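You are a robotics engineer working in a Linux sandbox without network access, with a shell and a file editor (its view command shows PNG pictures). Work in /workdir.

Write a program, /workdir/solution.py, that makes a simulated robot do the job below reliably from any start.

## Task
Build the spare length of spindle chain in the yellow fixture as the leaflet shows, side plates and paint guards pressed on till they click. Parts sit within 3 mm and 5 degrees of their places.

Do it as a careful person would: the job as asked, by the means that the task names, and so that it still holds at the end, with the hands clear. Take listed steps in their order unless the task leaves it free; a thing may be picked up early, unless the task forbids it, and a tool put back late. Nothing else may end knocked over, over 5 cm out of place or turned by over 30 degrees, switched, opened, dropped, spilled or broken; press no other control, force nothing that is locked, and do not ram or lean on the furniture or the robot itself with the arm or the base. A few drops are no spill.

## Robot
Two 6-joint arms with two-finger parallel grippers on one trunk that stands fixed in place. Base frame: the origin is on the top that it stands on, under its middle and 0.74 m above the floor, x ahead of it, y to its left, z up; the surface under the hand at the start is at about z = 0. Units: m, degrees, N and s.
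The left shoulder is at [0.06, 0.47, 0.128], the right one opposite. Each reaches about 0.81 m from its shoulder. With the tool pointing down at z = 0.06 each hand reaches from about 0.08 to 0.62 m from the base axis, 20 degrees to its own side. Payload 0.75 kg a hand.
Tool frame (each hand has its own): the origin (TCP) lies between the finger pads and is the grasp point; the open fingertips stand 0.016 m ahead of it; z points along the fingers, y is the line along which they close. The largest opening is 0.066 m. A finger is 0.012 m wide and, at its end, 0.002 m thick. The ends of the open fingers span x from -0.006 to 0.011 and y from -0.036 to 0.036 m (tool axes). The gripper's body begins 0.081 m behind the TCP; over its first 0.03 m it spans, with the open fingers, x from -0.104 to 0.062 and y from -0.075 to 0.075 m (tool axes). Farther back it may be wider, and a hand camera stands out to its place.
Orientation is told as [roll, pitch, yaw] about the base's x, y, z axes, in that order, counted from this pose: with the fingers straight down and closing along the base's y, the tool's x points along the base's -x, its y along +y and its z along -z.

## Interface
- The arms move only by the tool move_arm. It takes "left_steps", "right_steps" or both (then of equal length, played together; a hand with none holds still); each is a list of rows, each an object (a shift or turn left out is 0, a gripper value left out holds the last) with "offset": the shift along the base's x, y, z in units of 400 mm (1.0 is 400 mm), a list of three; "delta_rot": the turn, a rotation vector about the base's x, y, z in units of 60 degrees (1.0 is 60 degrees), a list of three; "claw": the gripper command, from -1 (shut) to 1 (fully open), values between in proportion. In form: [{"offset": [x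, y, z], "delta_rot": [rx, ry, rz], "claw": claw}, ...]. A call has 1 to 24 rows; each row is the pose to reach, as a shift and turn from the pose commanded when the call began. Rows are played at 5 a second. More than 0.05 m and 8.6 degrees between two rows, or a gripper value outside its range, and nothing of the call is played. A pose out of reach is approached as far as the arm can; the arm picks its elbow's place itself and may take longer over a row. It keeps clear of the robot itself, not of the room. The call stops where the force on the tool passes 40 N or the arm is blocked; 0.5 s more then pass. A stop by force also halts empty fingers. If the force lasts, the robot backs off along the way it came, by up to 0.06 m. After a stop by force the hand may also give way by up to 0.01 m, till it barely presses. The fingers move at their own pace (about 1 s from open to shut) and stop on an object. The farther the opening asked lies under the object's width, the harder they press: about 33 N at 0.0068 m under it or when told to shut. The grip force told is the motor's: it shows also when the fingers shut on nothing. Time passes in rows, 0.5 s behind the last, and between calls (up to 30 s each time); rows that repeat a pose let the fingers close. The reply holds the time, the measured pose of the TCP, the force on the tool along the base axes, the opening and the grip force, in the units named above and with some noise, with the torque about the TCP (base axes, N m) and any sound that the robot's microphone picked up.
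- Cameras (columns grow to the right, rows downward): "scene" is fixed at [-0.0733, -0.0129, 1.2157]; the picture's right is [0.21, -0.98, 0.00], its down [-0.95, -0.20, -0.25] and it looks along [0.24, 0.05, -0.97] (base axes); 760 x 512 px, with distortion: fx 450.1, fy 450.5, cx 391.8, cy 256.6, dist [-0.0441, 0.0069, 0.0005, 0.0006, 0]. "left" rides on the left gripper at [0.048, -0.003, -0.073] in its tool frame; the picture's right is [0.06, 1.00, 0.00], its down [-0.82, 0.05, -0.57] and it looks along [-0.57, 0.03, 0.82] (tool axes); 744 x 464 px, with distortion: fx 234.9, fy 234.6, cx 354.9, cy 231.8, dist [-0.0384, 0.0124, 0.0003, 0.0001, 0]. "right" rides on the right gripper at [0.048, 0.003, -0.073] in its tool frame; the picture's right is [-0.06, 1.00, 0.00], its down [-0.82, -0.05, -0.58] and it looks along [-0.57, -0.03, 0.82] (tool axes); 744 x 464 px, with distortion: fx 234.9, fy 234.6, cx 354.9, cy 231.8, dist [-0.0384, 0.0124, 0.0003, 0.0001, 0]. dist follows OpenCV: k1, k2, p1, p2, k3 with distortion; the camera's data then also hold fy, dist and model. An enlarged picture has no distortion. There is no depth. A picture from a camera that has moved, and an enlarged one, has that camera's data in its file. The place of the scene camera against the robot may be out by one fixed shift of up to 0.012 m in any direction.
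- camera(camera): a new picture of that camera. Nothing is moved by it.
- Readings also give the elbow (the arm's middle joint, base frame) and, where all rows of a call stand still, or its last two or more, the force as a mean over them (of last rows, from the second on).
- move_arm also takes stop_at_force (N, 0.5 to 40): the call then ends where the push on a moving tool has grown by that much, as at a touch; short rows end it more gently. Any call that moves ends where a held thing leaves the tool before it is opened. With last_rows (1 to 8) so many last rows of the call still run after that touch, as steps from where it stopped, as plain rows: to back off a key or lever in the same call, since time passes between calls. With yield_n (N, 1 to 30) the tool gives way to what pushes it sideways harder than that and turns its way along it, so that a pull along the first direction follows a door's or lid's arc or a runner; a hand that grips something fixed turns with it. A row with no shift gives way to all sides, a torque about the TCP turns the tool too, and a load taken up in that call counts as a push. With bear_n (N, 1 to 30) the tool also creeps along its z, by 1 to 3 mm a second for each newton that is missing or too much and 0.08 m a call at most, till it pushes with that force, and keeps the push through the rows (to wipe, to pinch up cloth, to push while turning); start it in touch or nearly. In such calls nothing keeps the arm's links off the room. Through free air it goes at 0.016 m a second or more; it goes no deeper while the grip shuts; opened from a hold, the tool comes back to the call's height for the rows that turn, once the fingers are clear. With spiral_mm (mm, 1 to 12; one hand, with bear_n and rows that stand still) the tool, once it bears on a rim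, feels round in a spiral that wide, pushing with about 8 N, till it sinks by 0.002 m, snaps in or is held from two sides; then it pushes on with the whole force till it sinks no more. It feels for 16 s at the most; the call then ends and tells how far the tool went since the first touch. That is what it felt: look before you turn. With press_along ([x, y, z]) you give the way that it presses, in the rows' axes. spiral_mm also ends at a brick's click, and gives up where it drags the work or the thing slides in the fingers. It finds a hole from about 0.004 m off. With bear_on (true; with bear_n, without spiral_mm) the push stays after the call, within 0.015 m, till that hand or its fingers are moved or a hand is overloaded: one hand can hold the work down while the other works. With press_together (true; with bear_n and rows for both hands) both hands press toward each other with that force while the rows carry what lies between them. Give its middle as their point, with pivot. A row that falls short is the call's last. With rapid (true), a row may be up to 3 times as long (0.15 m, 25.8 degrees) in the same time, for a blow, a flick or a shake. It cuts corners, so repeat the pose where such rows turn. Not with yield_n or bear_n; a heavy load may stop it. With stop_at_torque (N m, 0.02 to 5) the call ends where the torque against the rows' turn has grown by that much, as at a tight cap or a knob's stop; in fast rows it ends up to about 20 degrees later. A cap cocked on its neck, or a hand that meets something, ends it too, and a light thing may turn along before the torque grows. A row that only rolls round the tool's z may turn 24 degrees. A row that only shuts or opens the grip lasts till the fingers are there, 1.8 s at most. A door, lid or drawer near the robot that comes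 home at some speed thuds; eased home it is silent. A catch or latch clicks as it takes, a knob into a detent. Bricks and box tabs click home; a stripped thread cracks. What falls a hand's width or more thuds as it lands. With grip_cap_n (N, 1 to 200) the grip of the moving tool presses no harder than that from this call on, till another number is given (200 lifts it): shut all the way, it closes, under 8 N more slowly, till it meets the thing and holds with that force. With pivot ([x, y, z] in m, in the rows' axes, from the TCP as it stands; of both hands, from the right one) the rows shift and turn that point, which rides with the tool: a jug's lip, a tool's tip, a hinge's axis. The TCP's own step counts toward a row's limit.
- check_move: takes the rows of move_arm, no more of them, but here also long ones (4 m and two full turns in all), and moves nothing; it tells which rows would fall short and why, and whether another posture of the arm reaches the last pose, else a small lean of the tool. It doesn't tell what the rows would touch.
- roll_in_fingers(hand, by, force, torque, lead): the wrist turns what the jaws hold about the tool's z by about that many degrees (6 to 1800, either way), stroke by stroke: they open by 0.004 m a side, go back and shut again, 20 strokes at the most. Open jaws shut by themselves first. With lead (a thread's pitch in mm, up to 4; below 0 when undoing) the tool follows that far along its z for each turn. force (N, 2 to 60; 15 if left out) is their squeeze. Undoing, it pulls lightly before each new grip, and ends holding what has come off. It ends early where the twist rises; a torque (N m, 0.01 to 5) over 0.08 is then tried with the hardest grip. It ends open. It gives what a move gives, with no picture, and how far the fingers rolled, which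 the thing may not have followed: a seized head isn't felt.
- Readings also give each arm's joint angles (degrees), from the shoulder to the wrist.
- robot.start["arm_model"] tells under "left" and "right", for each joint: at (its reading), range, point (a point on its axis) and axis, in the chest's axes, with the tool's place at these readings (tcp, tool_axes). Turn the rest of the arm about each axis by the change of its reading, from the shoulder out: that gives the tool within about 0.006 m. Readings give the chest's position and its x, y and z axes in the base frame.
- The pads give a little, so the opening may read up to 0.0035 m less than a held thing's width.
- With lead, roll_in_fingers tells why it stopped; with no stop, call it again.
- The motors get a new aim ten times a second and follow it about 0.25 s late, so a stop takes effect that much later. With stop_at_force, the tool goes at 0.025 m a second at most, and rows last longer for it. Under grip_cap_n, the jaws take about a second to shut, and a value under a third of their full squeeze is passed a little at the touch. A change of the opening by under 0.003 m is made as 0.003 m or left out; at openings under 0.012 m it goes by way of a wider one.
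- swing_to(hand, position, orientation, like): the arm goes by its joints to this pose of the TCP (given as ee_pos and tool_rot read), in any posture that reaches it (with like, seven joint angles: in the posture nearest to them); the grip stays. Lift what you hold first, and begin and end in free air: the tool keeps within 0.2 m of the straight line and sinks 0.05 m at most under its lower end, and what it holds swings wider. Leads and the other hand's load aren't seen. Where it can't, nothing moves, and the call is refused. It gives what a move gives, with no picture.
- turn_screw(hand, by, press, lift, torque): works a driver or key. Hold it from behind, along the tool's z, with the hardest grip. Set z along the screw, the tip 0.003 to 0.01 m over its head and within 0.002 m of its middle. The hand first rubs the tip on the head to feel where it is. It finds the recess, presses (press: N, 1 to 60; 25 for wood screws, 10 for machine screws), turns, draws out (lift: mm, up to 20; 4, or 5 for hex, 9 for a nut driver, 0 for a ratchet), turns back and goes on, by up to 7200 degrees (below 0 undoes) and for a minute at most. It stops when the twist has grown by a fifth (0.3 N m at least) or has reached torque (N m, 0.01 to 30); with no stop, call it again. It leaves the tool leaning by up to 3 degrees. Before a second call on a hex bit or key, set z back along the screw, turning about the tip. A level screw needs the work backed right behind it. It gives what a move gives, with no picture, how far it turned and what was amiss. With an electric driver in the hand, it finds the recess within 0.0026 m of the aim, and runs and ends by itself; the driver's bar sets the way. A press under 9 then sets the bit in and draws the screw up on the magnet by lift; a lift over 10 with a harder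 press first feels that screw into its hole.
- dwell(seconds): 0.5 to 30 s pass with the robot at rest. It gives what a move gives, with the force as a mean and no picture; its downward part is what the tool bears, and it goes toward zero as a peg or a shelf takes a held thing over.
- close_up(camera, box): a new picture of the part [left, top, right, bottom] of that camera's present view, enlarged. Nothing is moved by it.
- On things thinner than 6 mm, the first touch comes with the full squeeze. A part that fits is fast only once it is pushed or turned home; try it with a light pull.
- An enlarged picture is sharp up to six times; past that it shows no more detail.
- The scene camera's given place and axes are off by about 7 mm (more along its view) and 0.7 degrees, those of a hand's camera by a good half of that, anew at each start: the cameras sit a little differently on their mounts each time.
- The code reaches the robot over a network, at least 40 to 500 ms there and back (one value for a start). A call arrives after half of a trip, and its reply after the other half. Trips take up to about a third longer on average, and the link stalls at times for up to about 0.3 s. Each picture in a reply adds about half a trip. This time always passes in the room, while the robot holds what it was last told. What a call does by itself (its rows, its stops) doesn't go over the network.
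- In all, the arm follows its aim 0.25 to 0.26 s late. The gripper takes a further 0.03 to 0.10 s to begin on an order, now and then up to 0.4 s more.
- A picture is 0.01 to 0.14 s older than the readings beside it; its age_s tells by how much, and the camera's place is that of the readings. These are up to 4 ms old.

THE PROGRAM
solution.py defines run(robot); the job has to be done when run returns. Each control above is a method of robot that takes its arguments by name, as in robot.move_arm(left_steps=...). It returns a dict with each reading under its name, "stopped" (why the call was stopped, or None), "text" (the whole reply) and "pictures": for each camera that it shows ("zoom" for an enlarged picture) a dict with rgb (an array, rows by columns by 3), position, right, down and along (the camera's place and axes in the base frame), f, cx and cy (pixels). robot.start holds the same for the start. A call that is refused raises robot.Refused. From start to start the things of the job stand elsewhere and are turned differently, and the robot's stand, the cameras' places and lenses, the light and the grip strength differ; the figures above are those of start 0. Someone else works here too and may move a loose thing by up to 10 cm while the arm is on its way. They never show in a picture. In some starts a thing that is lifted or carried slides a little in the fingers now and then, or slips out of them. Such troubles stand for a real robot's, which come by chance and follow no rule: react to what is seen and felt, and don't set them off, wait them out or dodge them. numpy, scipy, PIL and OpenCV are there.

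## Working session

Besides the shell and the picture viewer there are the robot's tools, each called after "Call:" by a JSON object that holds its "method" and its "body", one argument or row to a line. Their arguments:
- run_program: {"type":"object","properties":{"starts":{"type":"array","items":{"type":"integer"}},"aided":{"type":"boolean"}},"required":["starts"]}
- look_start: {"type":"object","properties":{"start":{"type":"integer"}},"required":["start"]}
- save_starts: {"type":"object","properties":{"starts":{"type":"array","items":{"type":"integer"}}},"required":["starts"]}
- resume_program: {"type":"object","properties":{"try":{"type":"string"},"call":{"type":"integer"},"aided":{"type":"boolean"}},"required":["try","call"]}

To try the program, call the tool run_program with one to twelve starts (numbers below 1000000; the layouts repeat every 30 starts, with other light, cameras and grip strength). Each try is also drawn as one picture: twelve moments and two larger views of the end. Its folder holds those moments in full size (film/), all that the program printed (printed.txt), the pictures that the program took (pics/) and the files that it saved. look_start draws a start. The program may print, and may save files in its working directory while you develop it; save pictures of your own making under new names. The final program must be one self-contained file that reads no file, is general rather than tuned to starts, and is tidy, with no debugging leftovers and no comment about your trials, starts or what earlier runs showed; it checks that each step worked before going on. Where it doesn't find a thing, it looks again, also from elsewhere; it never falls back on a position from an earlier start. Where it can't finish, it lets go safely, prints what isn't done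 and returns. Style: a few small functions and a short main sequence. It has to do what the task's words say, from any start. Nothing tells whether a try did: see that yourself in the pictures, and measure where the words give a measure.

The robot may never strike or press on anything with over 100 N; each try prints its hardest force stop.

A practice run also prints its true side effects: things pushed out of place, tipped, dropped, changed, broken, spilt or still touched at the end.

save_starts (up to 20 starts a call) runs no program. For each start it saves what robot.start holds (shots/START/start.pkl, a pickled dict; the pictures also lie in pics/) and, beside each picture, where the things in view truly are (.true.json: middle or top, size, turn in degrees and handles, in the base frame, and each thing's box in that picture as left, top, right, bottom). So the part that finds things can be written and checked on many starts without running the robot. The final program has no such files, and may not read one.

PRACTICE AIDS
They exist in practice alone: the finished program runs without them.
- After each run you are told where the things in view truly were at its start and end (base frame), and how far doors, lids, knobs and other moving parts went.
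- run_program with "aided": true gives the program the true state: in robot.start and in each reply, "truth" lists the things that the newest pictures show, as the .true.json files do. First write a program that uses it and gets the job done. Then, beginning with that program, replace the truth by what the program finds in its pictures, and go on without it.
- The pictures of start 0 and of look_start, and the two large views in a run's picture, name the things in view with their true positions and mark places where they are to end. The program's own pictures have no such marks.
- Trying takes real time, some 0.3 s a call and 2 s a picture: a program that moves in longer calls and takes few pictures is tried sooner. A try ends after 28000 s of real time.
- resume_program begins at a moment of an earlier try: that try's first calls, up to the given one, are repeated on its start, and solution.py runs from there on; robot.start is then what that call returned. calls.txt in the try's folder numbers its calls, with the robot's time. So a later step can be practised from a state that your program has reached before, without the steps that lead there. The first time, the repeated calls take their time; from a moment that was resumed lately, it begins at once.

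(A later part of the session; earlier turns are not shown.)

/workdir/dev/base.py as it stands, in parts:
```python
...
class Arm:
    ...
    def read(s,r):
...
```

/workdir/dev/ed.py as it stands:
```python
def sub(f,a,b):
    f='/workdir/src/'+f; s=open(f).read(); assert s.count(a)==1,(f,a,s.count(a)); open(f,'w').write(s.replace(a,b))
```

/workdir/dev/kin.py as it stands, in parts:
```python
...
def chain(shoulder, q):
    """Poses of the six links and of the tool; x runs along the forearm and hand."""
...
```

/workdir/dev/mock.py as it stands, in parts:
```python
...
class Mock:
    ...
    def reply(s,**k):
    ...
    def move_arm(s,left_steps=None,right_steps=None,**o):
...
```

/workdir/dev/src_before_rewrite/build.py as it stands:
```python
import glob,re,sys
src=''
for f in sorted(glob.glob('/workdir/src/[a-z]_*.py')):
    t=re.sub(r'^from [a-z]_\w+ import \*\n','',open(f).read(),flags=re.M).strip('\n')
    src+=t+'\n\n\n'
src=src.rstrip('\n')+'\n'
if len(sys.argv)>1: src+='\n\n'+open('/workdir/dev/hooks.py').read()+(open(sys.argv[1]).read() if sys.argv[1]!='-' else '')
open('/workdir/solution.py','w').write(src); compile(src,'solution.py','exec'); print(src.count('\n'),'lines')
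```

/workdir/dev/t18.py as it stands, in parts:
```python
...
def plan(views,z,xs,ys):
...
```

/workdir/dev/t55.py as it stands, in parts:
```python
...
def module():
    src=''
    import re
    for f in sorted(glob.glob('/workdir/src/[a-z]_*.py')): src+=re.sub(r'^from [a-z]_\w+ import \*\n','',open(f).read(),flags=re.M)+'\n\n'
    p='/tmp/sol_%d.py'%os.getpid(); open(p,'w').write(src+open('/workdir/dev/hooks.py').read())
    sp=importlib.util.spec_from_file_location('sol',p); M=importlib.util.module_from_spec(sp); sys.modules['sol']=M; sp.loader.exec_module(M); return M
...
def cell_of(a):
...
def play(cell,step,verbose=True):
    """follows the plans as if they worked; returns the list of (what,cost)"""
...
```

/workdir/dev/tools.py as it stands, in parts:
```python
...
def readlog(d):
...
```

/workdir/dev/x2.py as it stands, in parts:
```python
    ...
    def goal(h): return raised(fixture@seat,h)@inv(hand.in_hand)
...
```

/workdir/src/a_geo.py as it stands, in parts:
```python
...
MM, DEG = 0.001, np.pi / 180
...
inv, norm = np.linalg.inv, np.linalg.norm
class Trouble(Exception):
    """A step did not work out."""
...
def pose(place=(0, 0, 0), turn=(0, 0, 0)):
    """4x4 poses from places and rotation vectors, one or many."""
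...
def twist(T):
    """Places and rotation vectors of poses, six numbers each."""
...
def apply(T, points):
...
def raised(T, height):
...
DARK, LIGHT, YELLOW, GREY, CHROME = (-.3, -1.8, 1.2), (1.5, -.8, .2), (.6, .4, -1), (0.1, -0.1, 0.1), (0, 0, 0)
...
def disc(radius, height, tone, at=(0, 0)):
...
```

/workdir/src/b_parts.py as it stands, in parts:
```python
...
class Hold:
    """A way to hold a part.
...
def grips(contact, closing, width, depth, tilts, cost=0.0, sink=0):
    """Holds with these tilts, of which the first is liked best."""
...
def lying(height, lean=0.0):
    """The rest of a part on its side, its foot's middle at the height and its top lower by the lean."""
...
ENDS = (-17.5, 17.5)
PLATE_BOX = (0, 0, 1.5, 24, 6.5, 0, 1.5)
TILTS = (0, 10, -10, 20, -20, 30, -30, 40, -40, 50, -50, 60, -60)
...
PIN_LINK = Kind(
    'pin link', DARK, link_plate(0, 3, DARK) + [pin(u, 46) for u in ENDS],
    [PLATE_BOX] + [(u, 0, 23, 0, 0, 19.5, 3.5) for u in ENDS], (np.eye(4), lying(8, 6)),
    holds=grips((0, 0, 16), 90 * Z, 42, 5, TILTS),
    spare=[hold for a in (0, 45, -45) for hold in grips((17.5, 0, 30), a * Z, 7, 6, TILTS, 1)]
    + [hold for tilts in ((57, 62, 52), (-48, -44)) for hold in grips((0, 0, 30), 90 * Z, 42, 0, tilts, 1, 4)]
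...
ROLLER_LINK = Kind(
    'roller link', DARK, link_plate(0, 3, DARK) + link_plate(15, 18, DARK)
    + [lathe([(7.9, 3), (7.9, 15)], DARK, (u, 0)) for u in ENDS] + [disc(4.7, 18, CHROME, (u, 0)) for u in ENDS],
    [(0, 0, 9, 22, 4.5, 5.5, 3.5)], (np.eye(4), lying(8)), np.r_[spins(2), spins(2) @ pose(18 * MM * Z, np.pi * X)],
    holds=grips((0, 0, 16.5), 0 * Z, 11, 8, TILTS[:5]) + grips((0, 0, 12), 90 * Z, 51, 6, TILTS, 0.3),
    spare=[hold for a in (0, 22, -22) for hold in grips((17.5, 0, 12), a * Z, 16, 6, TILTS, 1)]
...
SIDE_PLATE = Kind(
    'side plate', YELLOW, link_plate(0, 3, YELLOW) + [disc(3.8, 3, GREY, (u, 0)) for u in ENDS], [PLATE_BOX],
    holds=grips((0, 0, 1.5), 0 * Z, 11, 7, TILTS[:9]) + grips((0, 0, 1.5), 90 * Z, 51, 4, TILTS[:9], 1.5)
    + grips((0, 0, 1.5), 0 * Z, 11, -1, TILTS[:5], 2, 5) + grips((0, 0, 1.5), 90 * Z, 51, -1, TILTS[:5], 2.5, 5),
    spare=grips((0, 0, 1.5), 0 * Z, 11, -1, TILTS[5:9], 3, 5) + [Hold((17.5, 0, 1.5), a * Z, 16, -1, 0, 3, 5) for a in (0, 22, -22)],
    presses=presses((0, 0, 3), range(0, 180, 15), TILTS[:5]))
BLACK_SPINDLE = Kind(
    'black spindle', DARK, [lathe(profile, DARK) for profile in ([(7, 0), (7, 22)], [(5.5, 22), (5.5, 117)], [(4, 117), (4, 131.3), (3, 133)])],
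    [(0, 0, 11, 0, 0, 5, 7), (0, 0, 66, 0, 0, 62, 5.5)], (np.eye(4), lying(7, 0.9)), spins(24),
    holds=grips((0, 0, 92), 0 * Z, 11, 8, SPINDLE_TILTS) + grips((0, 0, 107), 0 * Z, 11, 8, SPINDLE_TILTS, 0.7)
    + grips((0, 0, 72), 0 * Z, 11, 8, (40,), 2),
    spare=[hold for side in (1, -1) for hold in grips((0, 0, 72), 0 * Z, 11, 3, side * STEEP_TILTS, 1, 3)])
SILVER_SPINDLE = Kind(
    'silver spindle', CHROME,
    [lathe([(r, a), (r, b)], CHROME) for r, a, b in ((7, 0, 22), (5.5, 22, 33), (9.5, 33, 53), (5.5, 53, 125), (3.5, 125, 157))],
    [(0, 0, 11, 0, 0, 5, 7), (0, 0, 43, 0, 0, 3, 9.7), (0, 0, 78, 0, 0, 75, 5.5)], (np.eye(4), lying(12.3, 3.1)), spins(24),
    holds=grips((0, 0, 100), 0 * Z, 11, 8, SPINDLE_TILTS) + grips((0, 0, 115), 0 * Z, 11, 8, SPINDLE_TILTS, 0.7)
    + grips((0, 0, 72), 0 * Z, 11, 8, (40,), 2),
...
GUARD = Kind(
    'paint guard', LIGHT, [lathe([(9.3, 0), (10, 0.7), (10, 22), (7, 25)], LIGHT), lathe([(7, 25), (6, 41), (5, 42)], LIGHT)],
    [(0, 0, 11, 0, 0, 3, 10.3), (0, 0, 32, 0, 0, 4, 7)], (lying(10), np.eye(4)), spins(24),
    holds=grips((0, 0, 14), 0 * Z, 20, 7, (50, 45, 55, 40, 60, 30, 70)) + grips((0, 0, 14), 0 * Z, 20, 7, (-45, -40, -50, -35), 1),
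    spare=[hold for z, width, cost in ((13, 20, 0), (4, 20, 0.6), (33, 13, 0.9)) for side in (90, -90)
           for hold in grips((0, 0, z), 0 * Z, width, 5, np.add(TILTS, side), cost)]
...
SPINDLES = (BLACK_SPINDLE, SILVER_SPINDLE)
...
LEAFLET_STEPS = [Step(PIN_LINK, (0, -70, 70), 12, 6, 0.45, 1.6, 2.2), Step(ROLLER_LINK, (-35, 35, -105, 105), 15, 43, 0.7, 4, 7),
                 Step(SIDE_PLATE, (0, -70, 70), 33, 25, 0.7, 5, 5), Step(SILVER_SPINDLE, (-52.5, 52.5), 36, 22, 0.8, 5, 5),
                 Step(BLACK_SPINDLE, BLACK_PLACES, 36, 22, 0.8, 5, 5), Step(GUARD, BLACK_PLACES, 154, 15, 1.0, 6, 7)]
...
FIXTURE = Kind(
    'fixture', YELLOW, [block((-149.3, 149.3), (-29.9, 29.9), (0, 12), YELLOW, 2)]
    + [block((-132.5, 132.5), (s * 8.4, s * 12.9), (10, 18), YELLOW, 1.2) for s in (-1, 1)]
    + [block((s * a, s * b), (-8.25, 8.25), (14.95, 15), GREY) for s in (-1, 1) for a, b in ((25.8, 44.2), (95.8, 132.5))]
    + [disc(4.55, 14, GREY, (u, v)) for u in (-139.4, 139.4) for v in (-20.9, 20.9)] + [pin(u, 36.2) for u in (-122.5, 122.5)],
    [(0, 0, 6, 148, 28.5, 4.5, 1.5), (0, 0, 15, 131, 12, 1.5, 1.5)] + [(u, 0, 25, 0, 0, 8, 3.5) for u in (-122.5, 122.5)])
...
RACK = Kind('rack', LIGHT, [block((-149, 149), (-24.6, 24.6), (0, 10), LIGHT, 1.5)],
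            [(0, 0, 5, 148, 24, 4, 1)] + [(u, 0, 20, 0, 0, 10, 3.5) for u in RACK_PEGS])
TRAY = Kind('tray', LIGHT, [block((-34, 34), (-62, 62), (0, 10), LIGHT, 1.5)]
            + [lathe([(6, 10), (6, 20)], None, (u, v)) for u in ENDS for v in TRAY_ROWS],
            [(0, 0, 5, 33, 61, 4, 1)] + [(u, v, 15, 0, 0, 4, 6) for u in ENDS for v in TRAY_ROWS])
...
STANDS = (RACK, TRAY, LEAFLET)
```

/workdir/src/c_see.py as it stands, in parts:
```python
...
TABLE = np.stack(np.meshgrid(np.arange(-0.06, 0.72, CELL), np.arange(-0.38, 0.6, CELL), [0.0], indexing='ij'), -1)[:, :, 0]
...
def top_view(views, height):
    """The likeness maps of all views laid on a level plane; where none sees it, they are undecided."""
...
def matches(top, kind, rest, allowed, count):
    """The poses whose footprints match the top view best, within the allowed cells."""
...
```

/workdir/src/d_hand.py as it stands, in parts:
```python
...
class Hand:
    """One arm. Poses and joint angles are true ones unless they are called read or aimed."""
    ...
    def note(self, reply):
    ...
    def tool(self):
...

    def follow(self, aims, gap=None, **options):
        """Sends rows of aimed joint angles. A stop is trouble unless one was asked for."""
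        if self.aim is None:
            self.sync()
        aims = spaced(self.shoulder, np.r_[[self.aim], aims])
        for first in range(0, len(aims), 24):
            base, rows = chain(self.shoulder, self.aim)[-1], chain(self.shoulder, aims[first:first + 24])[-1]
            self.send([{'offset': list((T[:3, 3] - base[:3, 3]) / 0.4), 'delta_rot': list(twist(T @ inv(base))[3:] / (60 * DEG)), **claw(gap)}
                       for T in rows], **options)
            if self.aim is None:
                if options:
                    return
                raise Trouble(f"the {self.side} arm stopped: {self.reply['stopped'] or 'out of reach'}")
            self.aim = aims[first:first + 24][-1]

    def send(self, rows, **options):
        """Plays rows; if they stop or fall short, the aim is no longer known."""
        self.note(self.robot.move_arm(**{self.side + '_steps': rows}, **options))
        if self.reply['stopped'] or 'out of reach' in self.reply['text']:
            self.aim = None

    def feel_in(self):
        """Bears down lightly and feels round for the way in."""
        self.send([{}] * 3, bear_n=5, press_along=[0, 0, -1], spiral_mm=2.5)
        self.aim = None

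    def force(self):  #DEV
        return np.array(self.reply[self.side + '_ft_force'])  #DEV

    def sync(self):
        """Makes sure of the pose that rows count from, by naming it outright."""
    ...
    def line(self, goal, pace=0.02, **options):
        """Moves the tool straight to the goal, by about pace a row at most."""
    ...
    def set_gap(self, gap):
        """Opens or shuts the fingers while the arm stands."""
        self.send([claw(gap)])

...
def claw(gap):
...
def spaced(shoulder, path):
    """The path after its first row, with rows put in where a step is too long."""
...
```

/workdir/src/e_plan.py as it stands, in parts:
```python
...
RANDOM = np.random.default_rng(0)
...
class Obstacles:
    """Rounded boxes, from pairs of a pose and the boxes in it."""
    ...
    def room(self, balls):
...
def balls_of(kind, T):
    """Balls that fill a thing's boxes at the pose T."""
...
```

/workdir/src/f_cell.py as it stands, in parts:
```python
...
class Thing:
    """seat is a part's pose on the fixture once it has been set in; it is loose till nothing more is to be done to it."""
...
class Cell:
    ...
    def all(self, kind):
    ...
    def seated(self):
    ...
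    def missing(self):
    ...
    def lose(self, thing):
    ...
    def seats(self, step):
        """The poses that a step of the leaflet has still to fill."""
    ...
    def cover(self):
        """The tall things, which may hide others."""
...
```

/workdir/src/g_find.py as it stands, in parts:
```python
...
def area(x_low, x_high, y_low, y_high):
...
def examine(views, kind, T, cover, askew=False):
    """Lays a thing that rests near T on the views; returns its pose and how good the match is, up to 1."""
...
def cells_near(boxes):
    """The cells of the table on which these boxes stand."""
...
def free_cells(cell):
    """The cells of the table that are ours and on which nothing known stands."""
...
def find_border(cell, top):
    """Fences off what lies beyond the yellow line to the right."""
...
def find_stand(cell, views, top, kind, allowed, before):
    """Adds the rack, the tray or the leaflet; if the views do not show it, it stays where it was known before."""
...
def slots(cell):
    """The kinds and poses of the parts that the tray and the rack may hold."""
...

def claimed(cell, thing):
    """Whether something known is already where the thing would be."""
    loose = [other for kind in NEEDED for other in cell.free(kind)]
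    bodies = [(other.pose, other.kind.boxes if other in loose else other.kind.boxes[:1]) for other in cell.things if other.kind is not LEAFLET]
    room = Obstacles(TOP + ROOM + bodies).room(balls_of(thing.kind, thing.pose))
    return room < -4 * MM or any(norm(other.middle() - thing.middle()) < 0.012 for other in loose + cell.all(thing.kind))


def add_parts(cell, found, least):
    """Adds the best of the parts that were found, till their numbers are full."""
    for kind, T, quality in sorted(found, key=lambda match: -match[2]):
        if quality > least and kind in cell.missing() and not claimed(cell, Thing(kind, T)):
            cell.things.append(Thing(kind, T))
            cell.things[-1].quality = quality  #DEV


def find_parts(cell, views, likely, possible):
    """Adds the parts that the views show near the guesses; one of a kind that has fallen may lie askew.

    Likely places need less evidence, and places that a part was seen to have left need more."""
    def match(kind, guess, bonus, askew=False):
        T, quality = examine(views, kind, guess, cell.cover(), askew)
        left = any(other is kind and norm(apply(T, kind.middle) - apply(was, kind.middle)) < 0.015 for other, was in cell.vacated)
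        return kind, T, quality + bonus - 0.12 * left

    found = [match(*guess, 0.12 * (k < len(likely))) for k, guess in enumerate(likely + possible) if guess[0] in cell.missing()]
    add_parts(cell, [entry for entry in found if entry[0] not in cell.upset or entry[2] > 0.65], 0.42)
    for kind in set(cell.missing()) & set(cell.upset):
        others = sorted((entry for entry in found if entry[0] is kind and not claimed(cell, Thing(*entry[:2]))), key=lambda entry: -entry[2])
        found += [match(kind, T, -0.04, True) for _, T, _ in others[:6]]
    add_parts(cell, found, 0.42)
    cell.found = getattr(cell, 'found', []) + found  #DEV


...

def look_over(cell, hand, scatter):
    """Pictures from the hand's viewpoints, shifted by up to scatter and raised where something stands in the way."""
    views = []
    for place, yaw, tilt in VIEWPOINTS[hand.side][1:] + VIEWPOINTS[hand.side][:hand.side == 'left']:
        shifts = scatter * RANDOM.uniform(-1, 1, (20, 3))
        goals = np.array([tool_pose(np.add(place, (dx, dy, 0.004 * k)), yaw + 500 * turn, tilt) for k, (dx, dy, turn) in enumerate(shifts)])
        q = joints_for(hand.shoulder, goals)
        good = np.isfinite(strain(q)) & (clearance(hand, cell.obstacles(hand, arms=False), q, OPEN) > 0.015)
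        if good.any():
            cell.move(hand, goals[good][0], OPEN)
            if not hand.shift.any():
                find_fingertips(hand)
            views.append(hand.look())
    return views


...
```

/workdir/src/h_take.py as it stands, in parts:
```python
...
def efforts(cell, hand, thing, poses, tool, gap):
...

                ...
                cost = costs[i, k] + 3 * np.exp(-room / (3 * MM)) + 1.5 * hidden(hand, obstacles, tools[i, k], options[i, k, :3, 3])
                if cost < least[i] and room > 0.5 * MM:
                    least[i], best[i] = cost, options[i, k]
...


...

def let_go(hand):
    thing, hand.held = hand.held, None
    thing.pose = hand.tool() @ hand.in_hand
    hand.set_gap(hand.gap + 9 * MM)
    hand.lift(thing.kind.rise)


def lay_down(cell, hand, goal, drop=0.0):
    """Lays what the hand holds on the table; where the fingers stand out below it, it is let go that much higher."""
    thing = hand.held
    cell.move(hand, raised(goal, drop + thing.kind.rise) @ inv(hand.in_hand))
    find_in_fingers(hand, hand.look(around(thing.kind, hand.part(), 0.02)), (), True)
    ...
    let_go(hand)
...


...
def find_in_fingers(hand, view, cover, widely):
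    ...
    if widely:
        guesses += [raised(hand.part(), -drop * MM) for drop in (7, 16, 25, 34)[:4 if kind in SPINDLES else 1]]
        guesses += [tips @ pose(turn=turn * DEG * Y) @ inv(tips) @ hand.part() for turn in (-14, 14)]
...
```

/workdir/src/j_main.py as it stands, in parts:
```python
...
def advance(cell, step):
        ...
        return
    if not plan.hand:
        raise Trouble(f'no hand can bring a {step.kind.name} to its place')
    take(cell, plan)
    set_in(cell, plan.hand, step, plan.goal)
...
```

```bash
cd /workdir; grep -E "TAKE|TROUBLE|stock" runs/021_start34/notes.txt | awk '/TAKE side/{f=1} f' | sed -E "s/\('(fix|rac|lea|bla|sil|pai)'[^)]*\),? ?//g" | cut -c1-200 | head -14; grep -E "stock" runs/021_start47/notes.txt | sed -E "s/\('(fix|rac|lea|bla|sil|pai|tra|sid)'[^)]*\),? ?//g" | cut -c1-200 | tail -3;  grep -E "stock|TROUBLE" runs/021_start10/notes.txt | sed -E "s/\('(fix|rac|lea|bla|sil|pai|tra|sid|rol)'[^)]*\),? ?//g" | cut -c1-200 | head -24
```

```text
279 518s TAKE side plate right 0 1.60 [185.3 -238.9 24.6] [252.7 -79.9 33.0]
289 535s TROUBLE forced drop 
313 582s stock [('tra', 139, -232, 13, 0.73), ('sid', 140, -232, 24, 0.85), ('sid', 95, -225, 24, 0.85), ('sid', 206, -240, 2, 0.52)]
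313 582s TAKE side plate right 0 1.58 [140.5 -231.6 24.1] [252.7 -79.9 33.0]
349 654s TAKE side plate right 0 1.74 [95.5 -224.8 24.1] [252.5 -9.9 33.0]
358 666s TROUBLE forced drop 
382 714s stock [('tra', 139, -233, 13, 0.68), ('sid', 95, -225, 24, 0.67), ('sid', 206, -238, 2, 0.59)]
382 714s TAKE side plate right 0 1.57 [94.6 -225.2 23.5] [252.5 -9.9 33.0]
423 799s TROUBLE no hand can bring a side plate to its place 
427 810s TROUBLE no hand can bring a side plate to its place 
427 810s TROUBLE no hand can bring a side plate to its place 
427 810s TROUBLE no hand can bring a side plate to its place 
427 810s TROUBLE no hand can bring a side plate to its place 
427 810s TROUBLE no hand can bring a side plate to its place 
82 170s stock [('rol', 141, 109, 9, 0.84), ('rol', 151, -138, 10, 0.84), ('pin', 311, -105, 23, 0.82), ('rol', 429, 240, 9, 0.78), ('rol', 336, 333, 9, 0.76), ('pin', 148, 163, 23, 0.61)]
217 446s stock [('rol', 337, 333, 8, 0.79), ('rol', 143, 108, 7, 0.6)]
251 539s stock [('rol', 337, 332, 8, 0.88), ('rol', 198, 63, 6, 0.45)]
27 48s stock [('pin', 324, 192, 23, 0.71), ('pin', 160, -107, 23, 0.7), ('pin', 14, 124, 23, 0.69)]
59 123s TROUBLE forced drop 
83 172s stock [('pin', 13, 124, 23, 0.84), ]
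104 243s stock [('pin', 13, 124, 23, 0.8), ]
148 354s stock []
172 431s stock []
172 431s TROUBLE a pin link is not to be found 
195 509s stock []
217 580s stock []
217 580s TROUBLE a pin link is not to be found 
241 662s stock []
264 730s stock []
264 730s TROUBLE a pin link is not to be found 
287 806s stock []
310 872s stock []
310 872s TROUBLE a pin link is not to be found 
332 947s stock []
356 1024s stock [('pin', 295, 204, 6, 0.58)]
356 1024s TROUBLE no hand can bring a pin link to its place 
357 1057s TROUBLE no hand can bring a pin link to its place 
357 1057s TROUBLE no hand can bring a pin link to its place 
357 1057s TROUBLE no hand can bring a pin link to its place 
357 1057s TROUBLE no hand can bring a pin link to its place 
357 1057s TROUBLE no hand can bring a pin link to its place 
```

View /workdir/runs/021_start34/film.png

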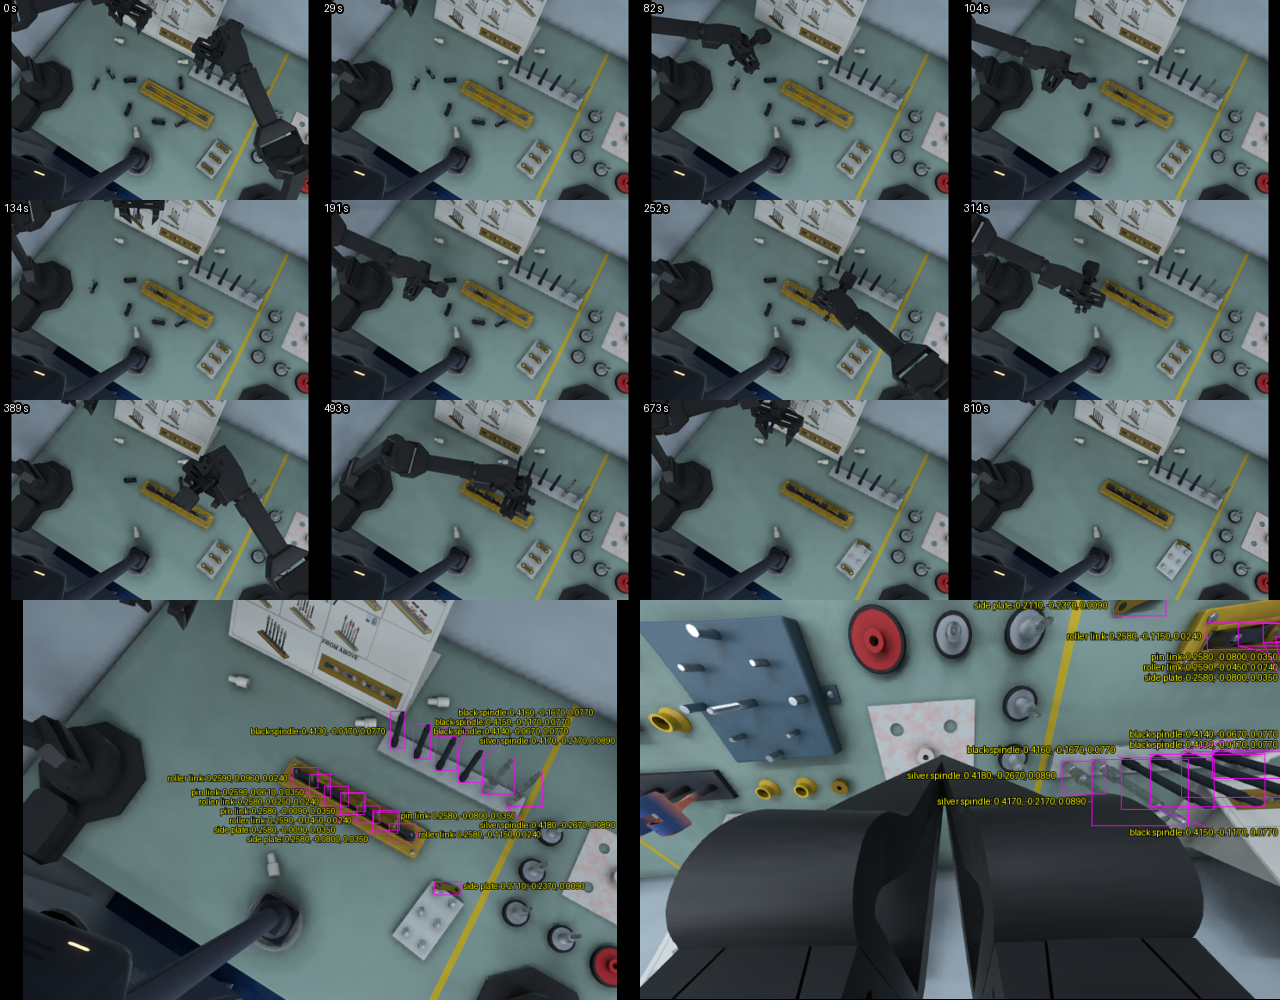

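```bash
cd /workdir; cat > /tmp/e2.py <<'E'
import sys; sys.path.insert(0,'/workdir/dev')
from ed import sub
sub('b_parts.py',"""[disc(3.8, 3, GREY, (u, 0)) for u in ENDS], [PLATE_BOX],
""","""[disc(3.8, 3, GREY, (u, 0)) for u in ENDS], [PLATE_BOX], (np.eye(4), lying(8, -20)),
""")
sub('b_parts.py',"""[Hold((17.5, 0, 1.5), a * Z, 16, -1, 0, 3, 5) for a in (0, 22, -22)],
""","""[Hold((17.5, 0, 1.5), a * Z, 16, -1, 0, 3, 5) for a in (0, 22, -22)]
    + [hold for z in (1.5, 4.5) for side in (70, -70) for hold in grips((0, 0, z), 90 * Z, 51, 1, np.add(TILTS[:5], side), 1 + z / 5, 2)],
""")
sub('h_take.py',"""    let_go(hand)
    thing.pose = goal
""","""    let_go(hand)
    thing.pose = goal
    if thing.kind is SIDE_PLATE and goal[2, 2] < 0.9:
        cell.lose(thing)
""")
sub('h_take.py','''where the fingers stand out below it, it is let go that much higher."""''','''where the fingers stand out below it, it is let go that much higher.

    A plate that is laid on its edge falls flat and has to be found anew."""''')
sub('h_take.py',"room > 0.5 * MM:","room > (0.5 - cell.doubt) * MM:")
sub('h_take.py',"for drop in (7, 16, 25, 34)[:4 if kind in SPINDLES else 1]]","for drop in range(7, 55 if kind in SPINDLES else 8, 9)]")
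sub('j_main.py',"""    if not plan.hand:
        raise""","""    if not plan.hand:
        cell.lose(things[0])
        raise""")
s=open('/workdir/src/g_find.py').read()
a=s.index('def find_parts('); b=s.index('def look_over(')
s=s[:a]+'''def match_part(cell, views, kind, guess, bonus, props=()):
    """The kind, pose and quality of a part near the guess, which may lean on the props. A place that one was seen to have left counts less."""
    T, quality = examine(views, kind, guess, cell.cover() + [(prop.kind.solids, prop.pose) for prop in props], bool(props))
    left = any(other is kind and norm(apply(T, kind.middle) - apply(was, kind.middle)) < 0.015 for other, was in cell.vacated)
    return kind, T, quality + bonus - 0.12 * left


def match_leaning(cell, views, found):
    """Matches anew the best finds of a kind that lie close to something that they may lean on."""
    leaning = []
    for kind, T, _ in sorted(found, key=lambda match: -match[2]):
        props = [thing for thing in cell.things if Obstacles([(thing.pose, thing.kind.boxes)]).room(balls_of(kind, T)) < 0.012]
        if props and len(leaning) < 6 and not claimed(cell, Thing(kind, T), 8 * MM):
            leaning.append(match_part(cell, views, kind, T, -0.04, props))
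    return leaning


def guess_parts(cell, views, top):
    """Kinds and poses for the missing parts; one of a kind that has fallen may lie any way up, and on other things."""
    free, stands = free_cells(cell), cells_near([(thing.pose, thing.kind.boxes) for thing in cell.things if thing.kind in (FIXTURE, RACK, TRAY)])
    guesses = cell.vacated[-2:] + [(step.kind, T) for step in LEAFLET_STEPS if step.kind in cell.upset for T in cell.seats(step)]
    for kind in cell.missing():
        allowed = free & ((abs(TABLE[..., 1] - cell.border) > 0.012) | (kind is not SIDE_PLATE))
        rests = kind.rests if kind in cell.upset else kind.rests[:kind in (PIN_LINK, ROLLER_LINK, GUARD)]
        guesses += [(kind, T) for rest in rests for T in matches(top, kind, rest, allowed, 10)]
        for height in (0, 12 * MM, 22 * MM) if kind in cell.upset else ():
            high = top_view(views, height + 5 * MM)
            guesses += [(kind, raised(T, height)) for rest in rests for T in matches(high, kind, rest, stands, 4)]
    return guesses


def take_stock(cell, views):
    """Finds all anew that is not yet on the fixture: first where it is likely to be, then anywhere."""
    top, known = top_view(views, 5 * MM), [(thing.kind, thing.pose) for thing in cell.things if thing.seat is None]
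    if cell.border is None:
        find_border(cell, top)
    cell.things = [cell.fixture] + cell.seated()
    for kind, allowed in zip(STANDS, (area(0.2, 0.7, -1, 1), area(0, 0.5, -1, 1), area(0.4, 0.7, -0.2, 0.55))):
        find_stand(cell, views, top, kind, allowed, [T for other, T in known if other is kind])
    found = [match_part(cell, views, kind, T, 0.12) for kind, T in slots(cell) + known if kind in cell.missing()]
    add_parts(cell, found, lambda kind: 0.42 if kind in (SIDE_PLATE, *SPINDLES) and kind not in cell.upset else 0.75)
    found += [match_part(cell, views, kind, T, 0) for kind, T in guess_parts(cell, views, top) if kind in cell.missing()]
    add_parts(cell, found, lambda kind: 0.65 if kind in cell.upset else 0.42)
    for kind in set(cell.missing()) & set(cell.upset):
        found += match_leaning(cell, views, [match for match in found if match[0] is kind])
    add_parts(cell, found, lambda kind: 0.42 - 0.04 * cell.doubt)
    cell.found = found  #DEV
    return top  #DEV


'''+s[b:]
open('/workdir/src/g_find.py','w').write(s)
sub('g_find.py','''def claimed(cell, thing):
    """Whether something known is already where the thing would be."""''','''def claimed(cell, thing, overlap=4 * MM):
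    """Whether something known is already where the thing would be."""''')
sub('g_find.py',"room < -4 * MM or","room < -overlap or")
sub('g_find.py','''"""Adds the best of the parts that were found, till their numbers are full."""''','''"""Adds the best of the parts that were found, down to the least quality for their kind, till their numbers are full."""''')
sub('g_find.py',"quality > least and","quality > least(kind) and")
E
python3 /tmp/e2.py; cat > dev/t56.py <<'E'
"""planning test for made-up stray poses: plate on edge at the tray's walls, lying links/spindles anywhere"""
import sys; sys.path.insert(0,'/workdir/dev')
from t55 import *
from sol import *
rng=np.random.default_rng(1)
for a in ('021:34','021:33:%d'%int(sys.argv[1]))[:1]:
  for k in range(12):
    cell=cell_of(a); step=LEAFLET_STEPS[2]; t=cell.free(SIDE_PLATE)[0]; tray=cell.all(TRAY)[0]
    side=k%4; lean=rng.uniform(5,45); w=(62,34)[side%2]
    t.pose=tray.pose@pose(turn=side*90*DEG*Z)@pose((rng.uniform(-12,12)*MM,-(w+2*np.tan(lean*DEG)+.5)*MM,0))@lying(8*np.cos(lean*DEG),-lean)
    for cell.doubt in (0,1.5,3):
        r=play(cell,step)
        if r!=['FAIL']: break
    print(side,int(lean),cell.doubt,*r)
E
python3 dev/t56.py 0
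```

```text
0 25 0 detour(r,h26,10.9,up1) SET(3.6)
1 10 0 detour(l,h27,10.6,up1) SET(3.6)
2 17 0 detour(r,h27,10.9,up1) SET(3.6)
3 38 1.5 detour(r,h49,13.8,up1) SET(3.6)
0 26 0 detour(r,h49,17.0,up0) detour(r,h27,9.3,up1) SET(3.6)
1 35 0 SET(5.7)
2 18 0 detour(r,h27,11.0,up1) SET(3.6)
3 17 0 detour(r,h51,18.0,up0) SET(5.7)
0 10 0 detour(r,h49,16.5,up0) detour(r,h27,9.4,up1) SET(3.6)
1 13 0 detour(l,h27,10.5,up1) SET(3.6)
2 35 0 detour(r,h23,9.6,up1) SET(3.6)
3 24 0 detour(r,h53,18.3,up0) detour(r,h27,9.3,up1) SET(3.6)
```

```bash
cd /workdir; python3 - <<'E'
import sys; sys.path.insert(0,'/workdir/dev')
from u import *
for d in sorted(glob.glob('runs/01[6-9]_*')+glob.glob('runs/021_*')):
    for n,name,kw,r,_ in readlog(d):
        for l in r.get('text','').split('\n'):
            if 'out of reach' in l or 'short' in l: print(d[5:],n,[len(v) for k,v in kw.items() if 'steps' in k],l[55:200])
E
awk '$1>=660 && $1<=668' runs/018_start6/notes.txt | cut -c1-150 | head -8
```

```text
016_start9 190 [1] an: row 1 (row 1: the arm can't take that pose from this posture; short by 0.0 m and 3.0 degrees)
018_start6 662 [3] n: row 1 (row 1: the arm would meet the robot's body; short by 0.006 m and 1.0 degrees)
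021_start45 460 [1] an: row 1 (row 1: the arm can't take that pose from this posture; short by 0.0 m and 5.0 degrees)
661 1339s spot paint guard 0.49 step=[0.4 -0.5 0.0 -1.0 -0.0 0.0]
663 1342s gripped 16.10 miss=[7.3 -0.8 -8.4 -0.4 0.1 0.7] F=[-1.0 0.7 5.1]
664 1344s lifted 15.20
666 1350s locate 0.52 step=[-0.8 1.9 0.5]
666 1350s   moved [-0.0 -0.1 0.1]
667 1350s   in fingers 0.56 [0.8 0.3 0.8 0.1 3.3 -0.3] 15.20
667 1350s   tip 0.89 [0.5 0.0 0.1 -0.2 0.0 -0.0]
667 1350s   seat 0.48
```

```bash
cd /workdir; cat > /tmp/e3.py <<'E'
import sys; sys.path.insert(0,'/workdir/dev')
from ed import sub
s=open('/workdir/src/d_hand.py').read()
a=s.index('    def follow('); b=s.index('    def force(')
s=s[:a]+'''    def follow(self, aims, gap=None, **options):
        """Sends rows of aimed joint angles. A stop is trouble unless one was asked for."""
        while len(aims):
            if self.aim is None:
                self.sync()
            batch, aims = np.split(spaced(self.shoulder, np.r_[[self.aim], aims]), [24])
            base = chain(self.shoulder, self.aim)[-1]
            self.send([{'offset': list((T[:3, 3] - base[:3, 3]) / 0.4), 'delta_rot': list(twist(T @ inv(base))[3:] / (60 * DEG)), **claw(gap)}
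                       for T in chain(self.shoulder, batch)[-1]], batch[-1], **options)
            if self.reply['stopped']:
                if options:
                    return
                raise Trouble(f"the {self.side} arm stopped: {self.reply['stopped']}")

    def send(self, rows, aim, **options):
        """Plays rows that end at the aim; if they stop or fall short, it is no longer known."""
        self.note(self.robot.move_arm(**{self.side + '_steps': rows}, **options))
        self.aim = None if self.reply['stopped'] or 'out of reach' in self.reply['text'] else aim

    def feel_in(self):
        """Bears down lightly and feels round for the way in."""
        self.send([{}] * 3, None, bear_n=5, press_along=[0, 0, -1], spiral_mm=2.5)

'''+s[b:]
open('/workdir/src/d_hand.py','w').write(s)
sub('d_hand.py',"self.send([claw(gap)])","self.send([claw(gap)], self.aim)")
E
python3 /tmp/e3.py; grep -n "'text'\|\"text\"" dev/mock.py | head -3
cat > dev/x11.py <<'E'

# ---- forced drops (own fault injection, to test the recovery)
START = int(os.getcwd().split('start')[-1]) if 'start' in os.getcwd() else 0
DROPS = {PIN_LINK: [1, 0, 1], ROLLER_LINK: [1, 0, 0, 1], SIDE_PLATE: [1, 0, 1, 0, 1], SILVER_SPINDLE: [], BLACK_SPINDLE: [], GUARD: []}
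OVER = {1: (PIN_LINK, 3), 14: (ROLLER_LINK, 4), 10: (SIDE_PLATE, 3), 35: (PIN_LINK, 1), 38: (ROLLER_LINK, 1), 41: (SIDE_PLATE, 1)}
_take, _line_up, _advance = take, line_up, advance
ARMED, _lift = [], Hand.lift
def lift(hand, *a, **k):
    if ARMED:
        ARMED.clear(); _lift(hand, 0.042); hand.set_gap(hand.gap + 5 * MM); raise Trouble('forced drop')
    _lift(hand, *a, **k)
Hand.lift = lift
def take(cell, plan):
    kind = plan.thing.kind
    if plan.goal[2, 3] > 0.0115 and DROPS[kind] and DROPS[kind].pop(0): ARMED.append(1)
    try: _take(cell, plan)
    finally: ARMED.clear()
def line_up(cell, hand, step, seat):
    r = _line_up(cell, hand, step, seat)
    if OVER.get(START) == (step.kind, len(step.places) - len(cell.seats(step)) + 1):
        del OVER[START]
        hand.line(pose(RANDOM.uniform(-0.01, 0.01, 3) * (1, 1, 0)) @ hand.tool()); hand.set_gap(hand.gap + 5 * MM); raise Trouble('forced drop over the fixture')
    return r
def advance(cell, step):
    if step.kind is SILVER_SPINDLE:
        print('links and plates done'); raise SystemError
    _advance(cell, step)
def free_a_guard(cell): return False
_persist = persist
def persist(cell, done, action, tries=12): return _persist(cell, done, action, min(tries, 9))
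E
python3 src/build.py dev/x11.py && (time timeout 570 python3 dev/mock.py 10 2>&1 | tail -14 | cut -c1-200)
```

```text
17:        r={'time':s.t,'heard':None,'stopped':None,'text':'','pictures':{},**k}
1696 lines
Trying again: forced drop
Trying again: forced drop
Trying again: forced drop
Trying again: forced drop
Trying again: forced drop
Trying again: a side plate is not where it was
Trying again: a side plate is not where it was
Trying again: a side plate is not where it was
Trying again: the fingers missed a side plate
Trying again: the fingers missed a side plate
Trying again: a side plate is not where it was
Trying again: a side plate is not where it was
Not done: 2 x side plate, 2 x silver spindle, 4 x black spindle, 4 x paint guard
mock 10 seated 8 snapped 1 sim 1084s real 398s
real	6m39.107s
user	7m58.980s
sys	0m13.125s
```

```bash
cd /workdir; cp -r src dev/src_022
```

```text
(no output)
```

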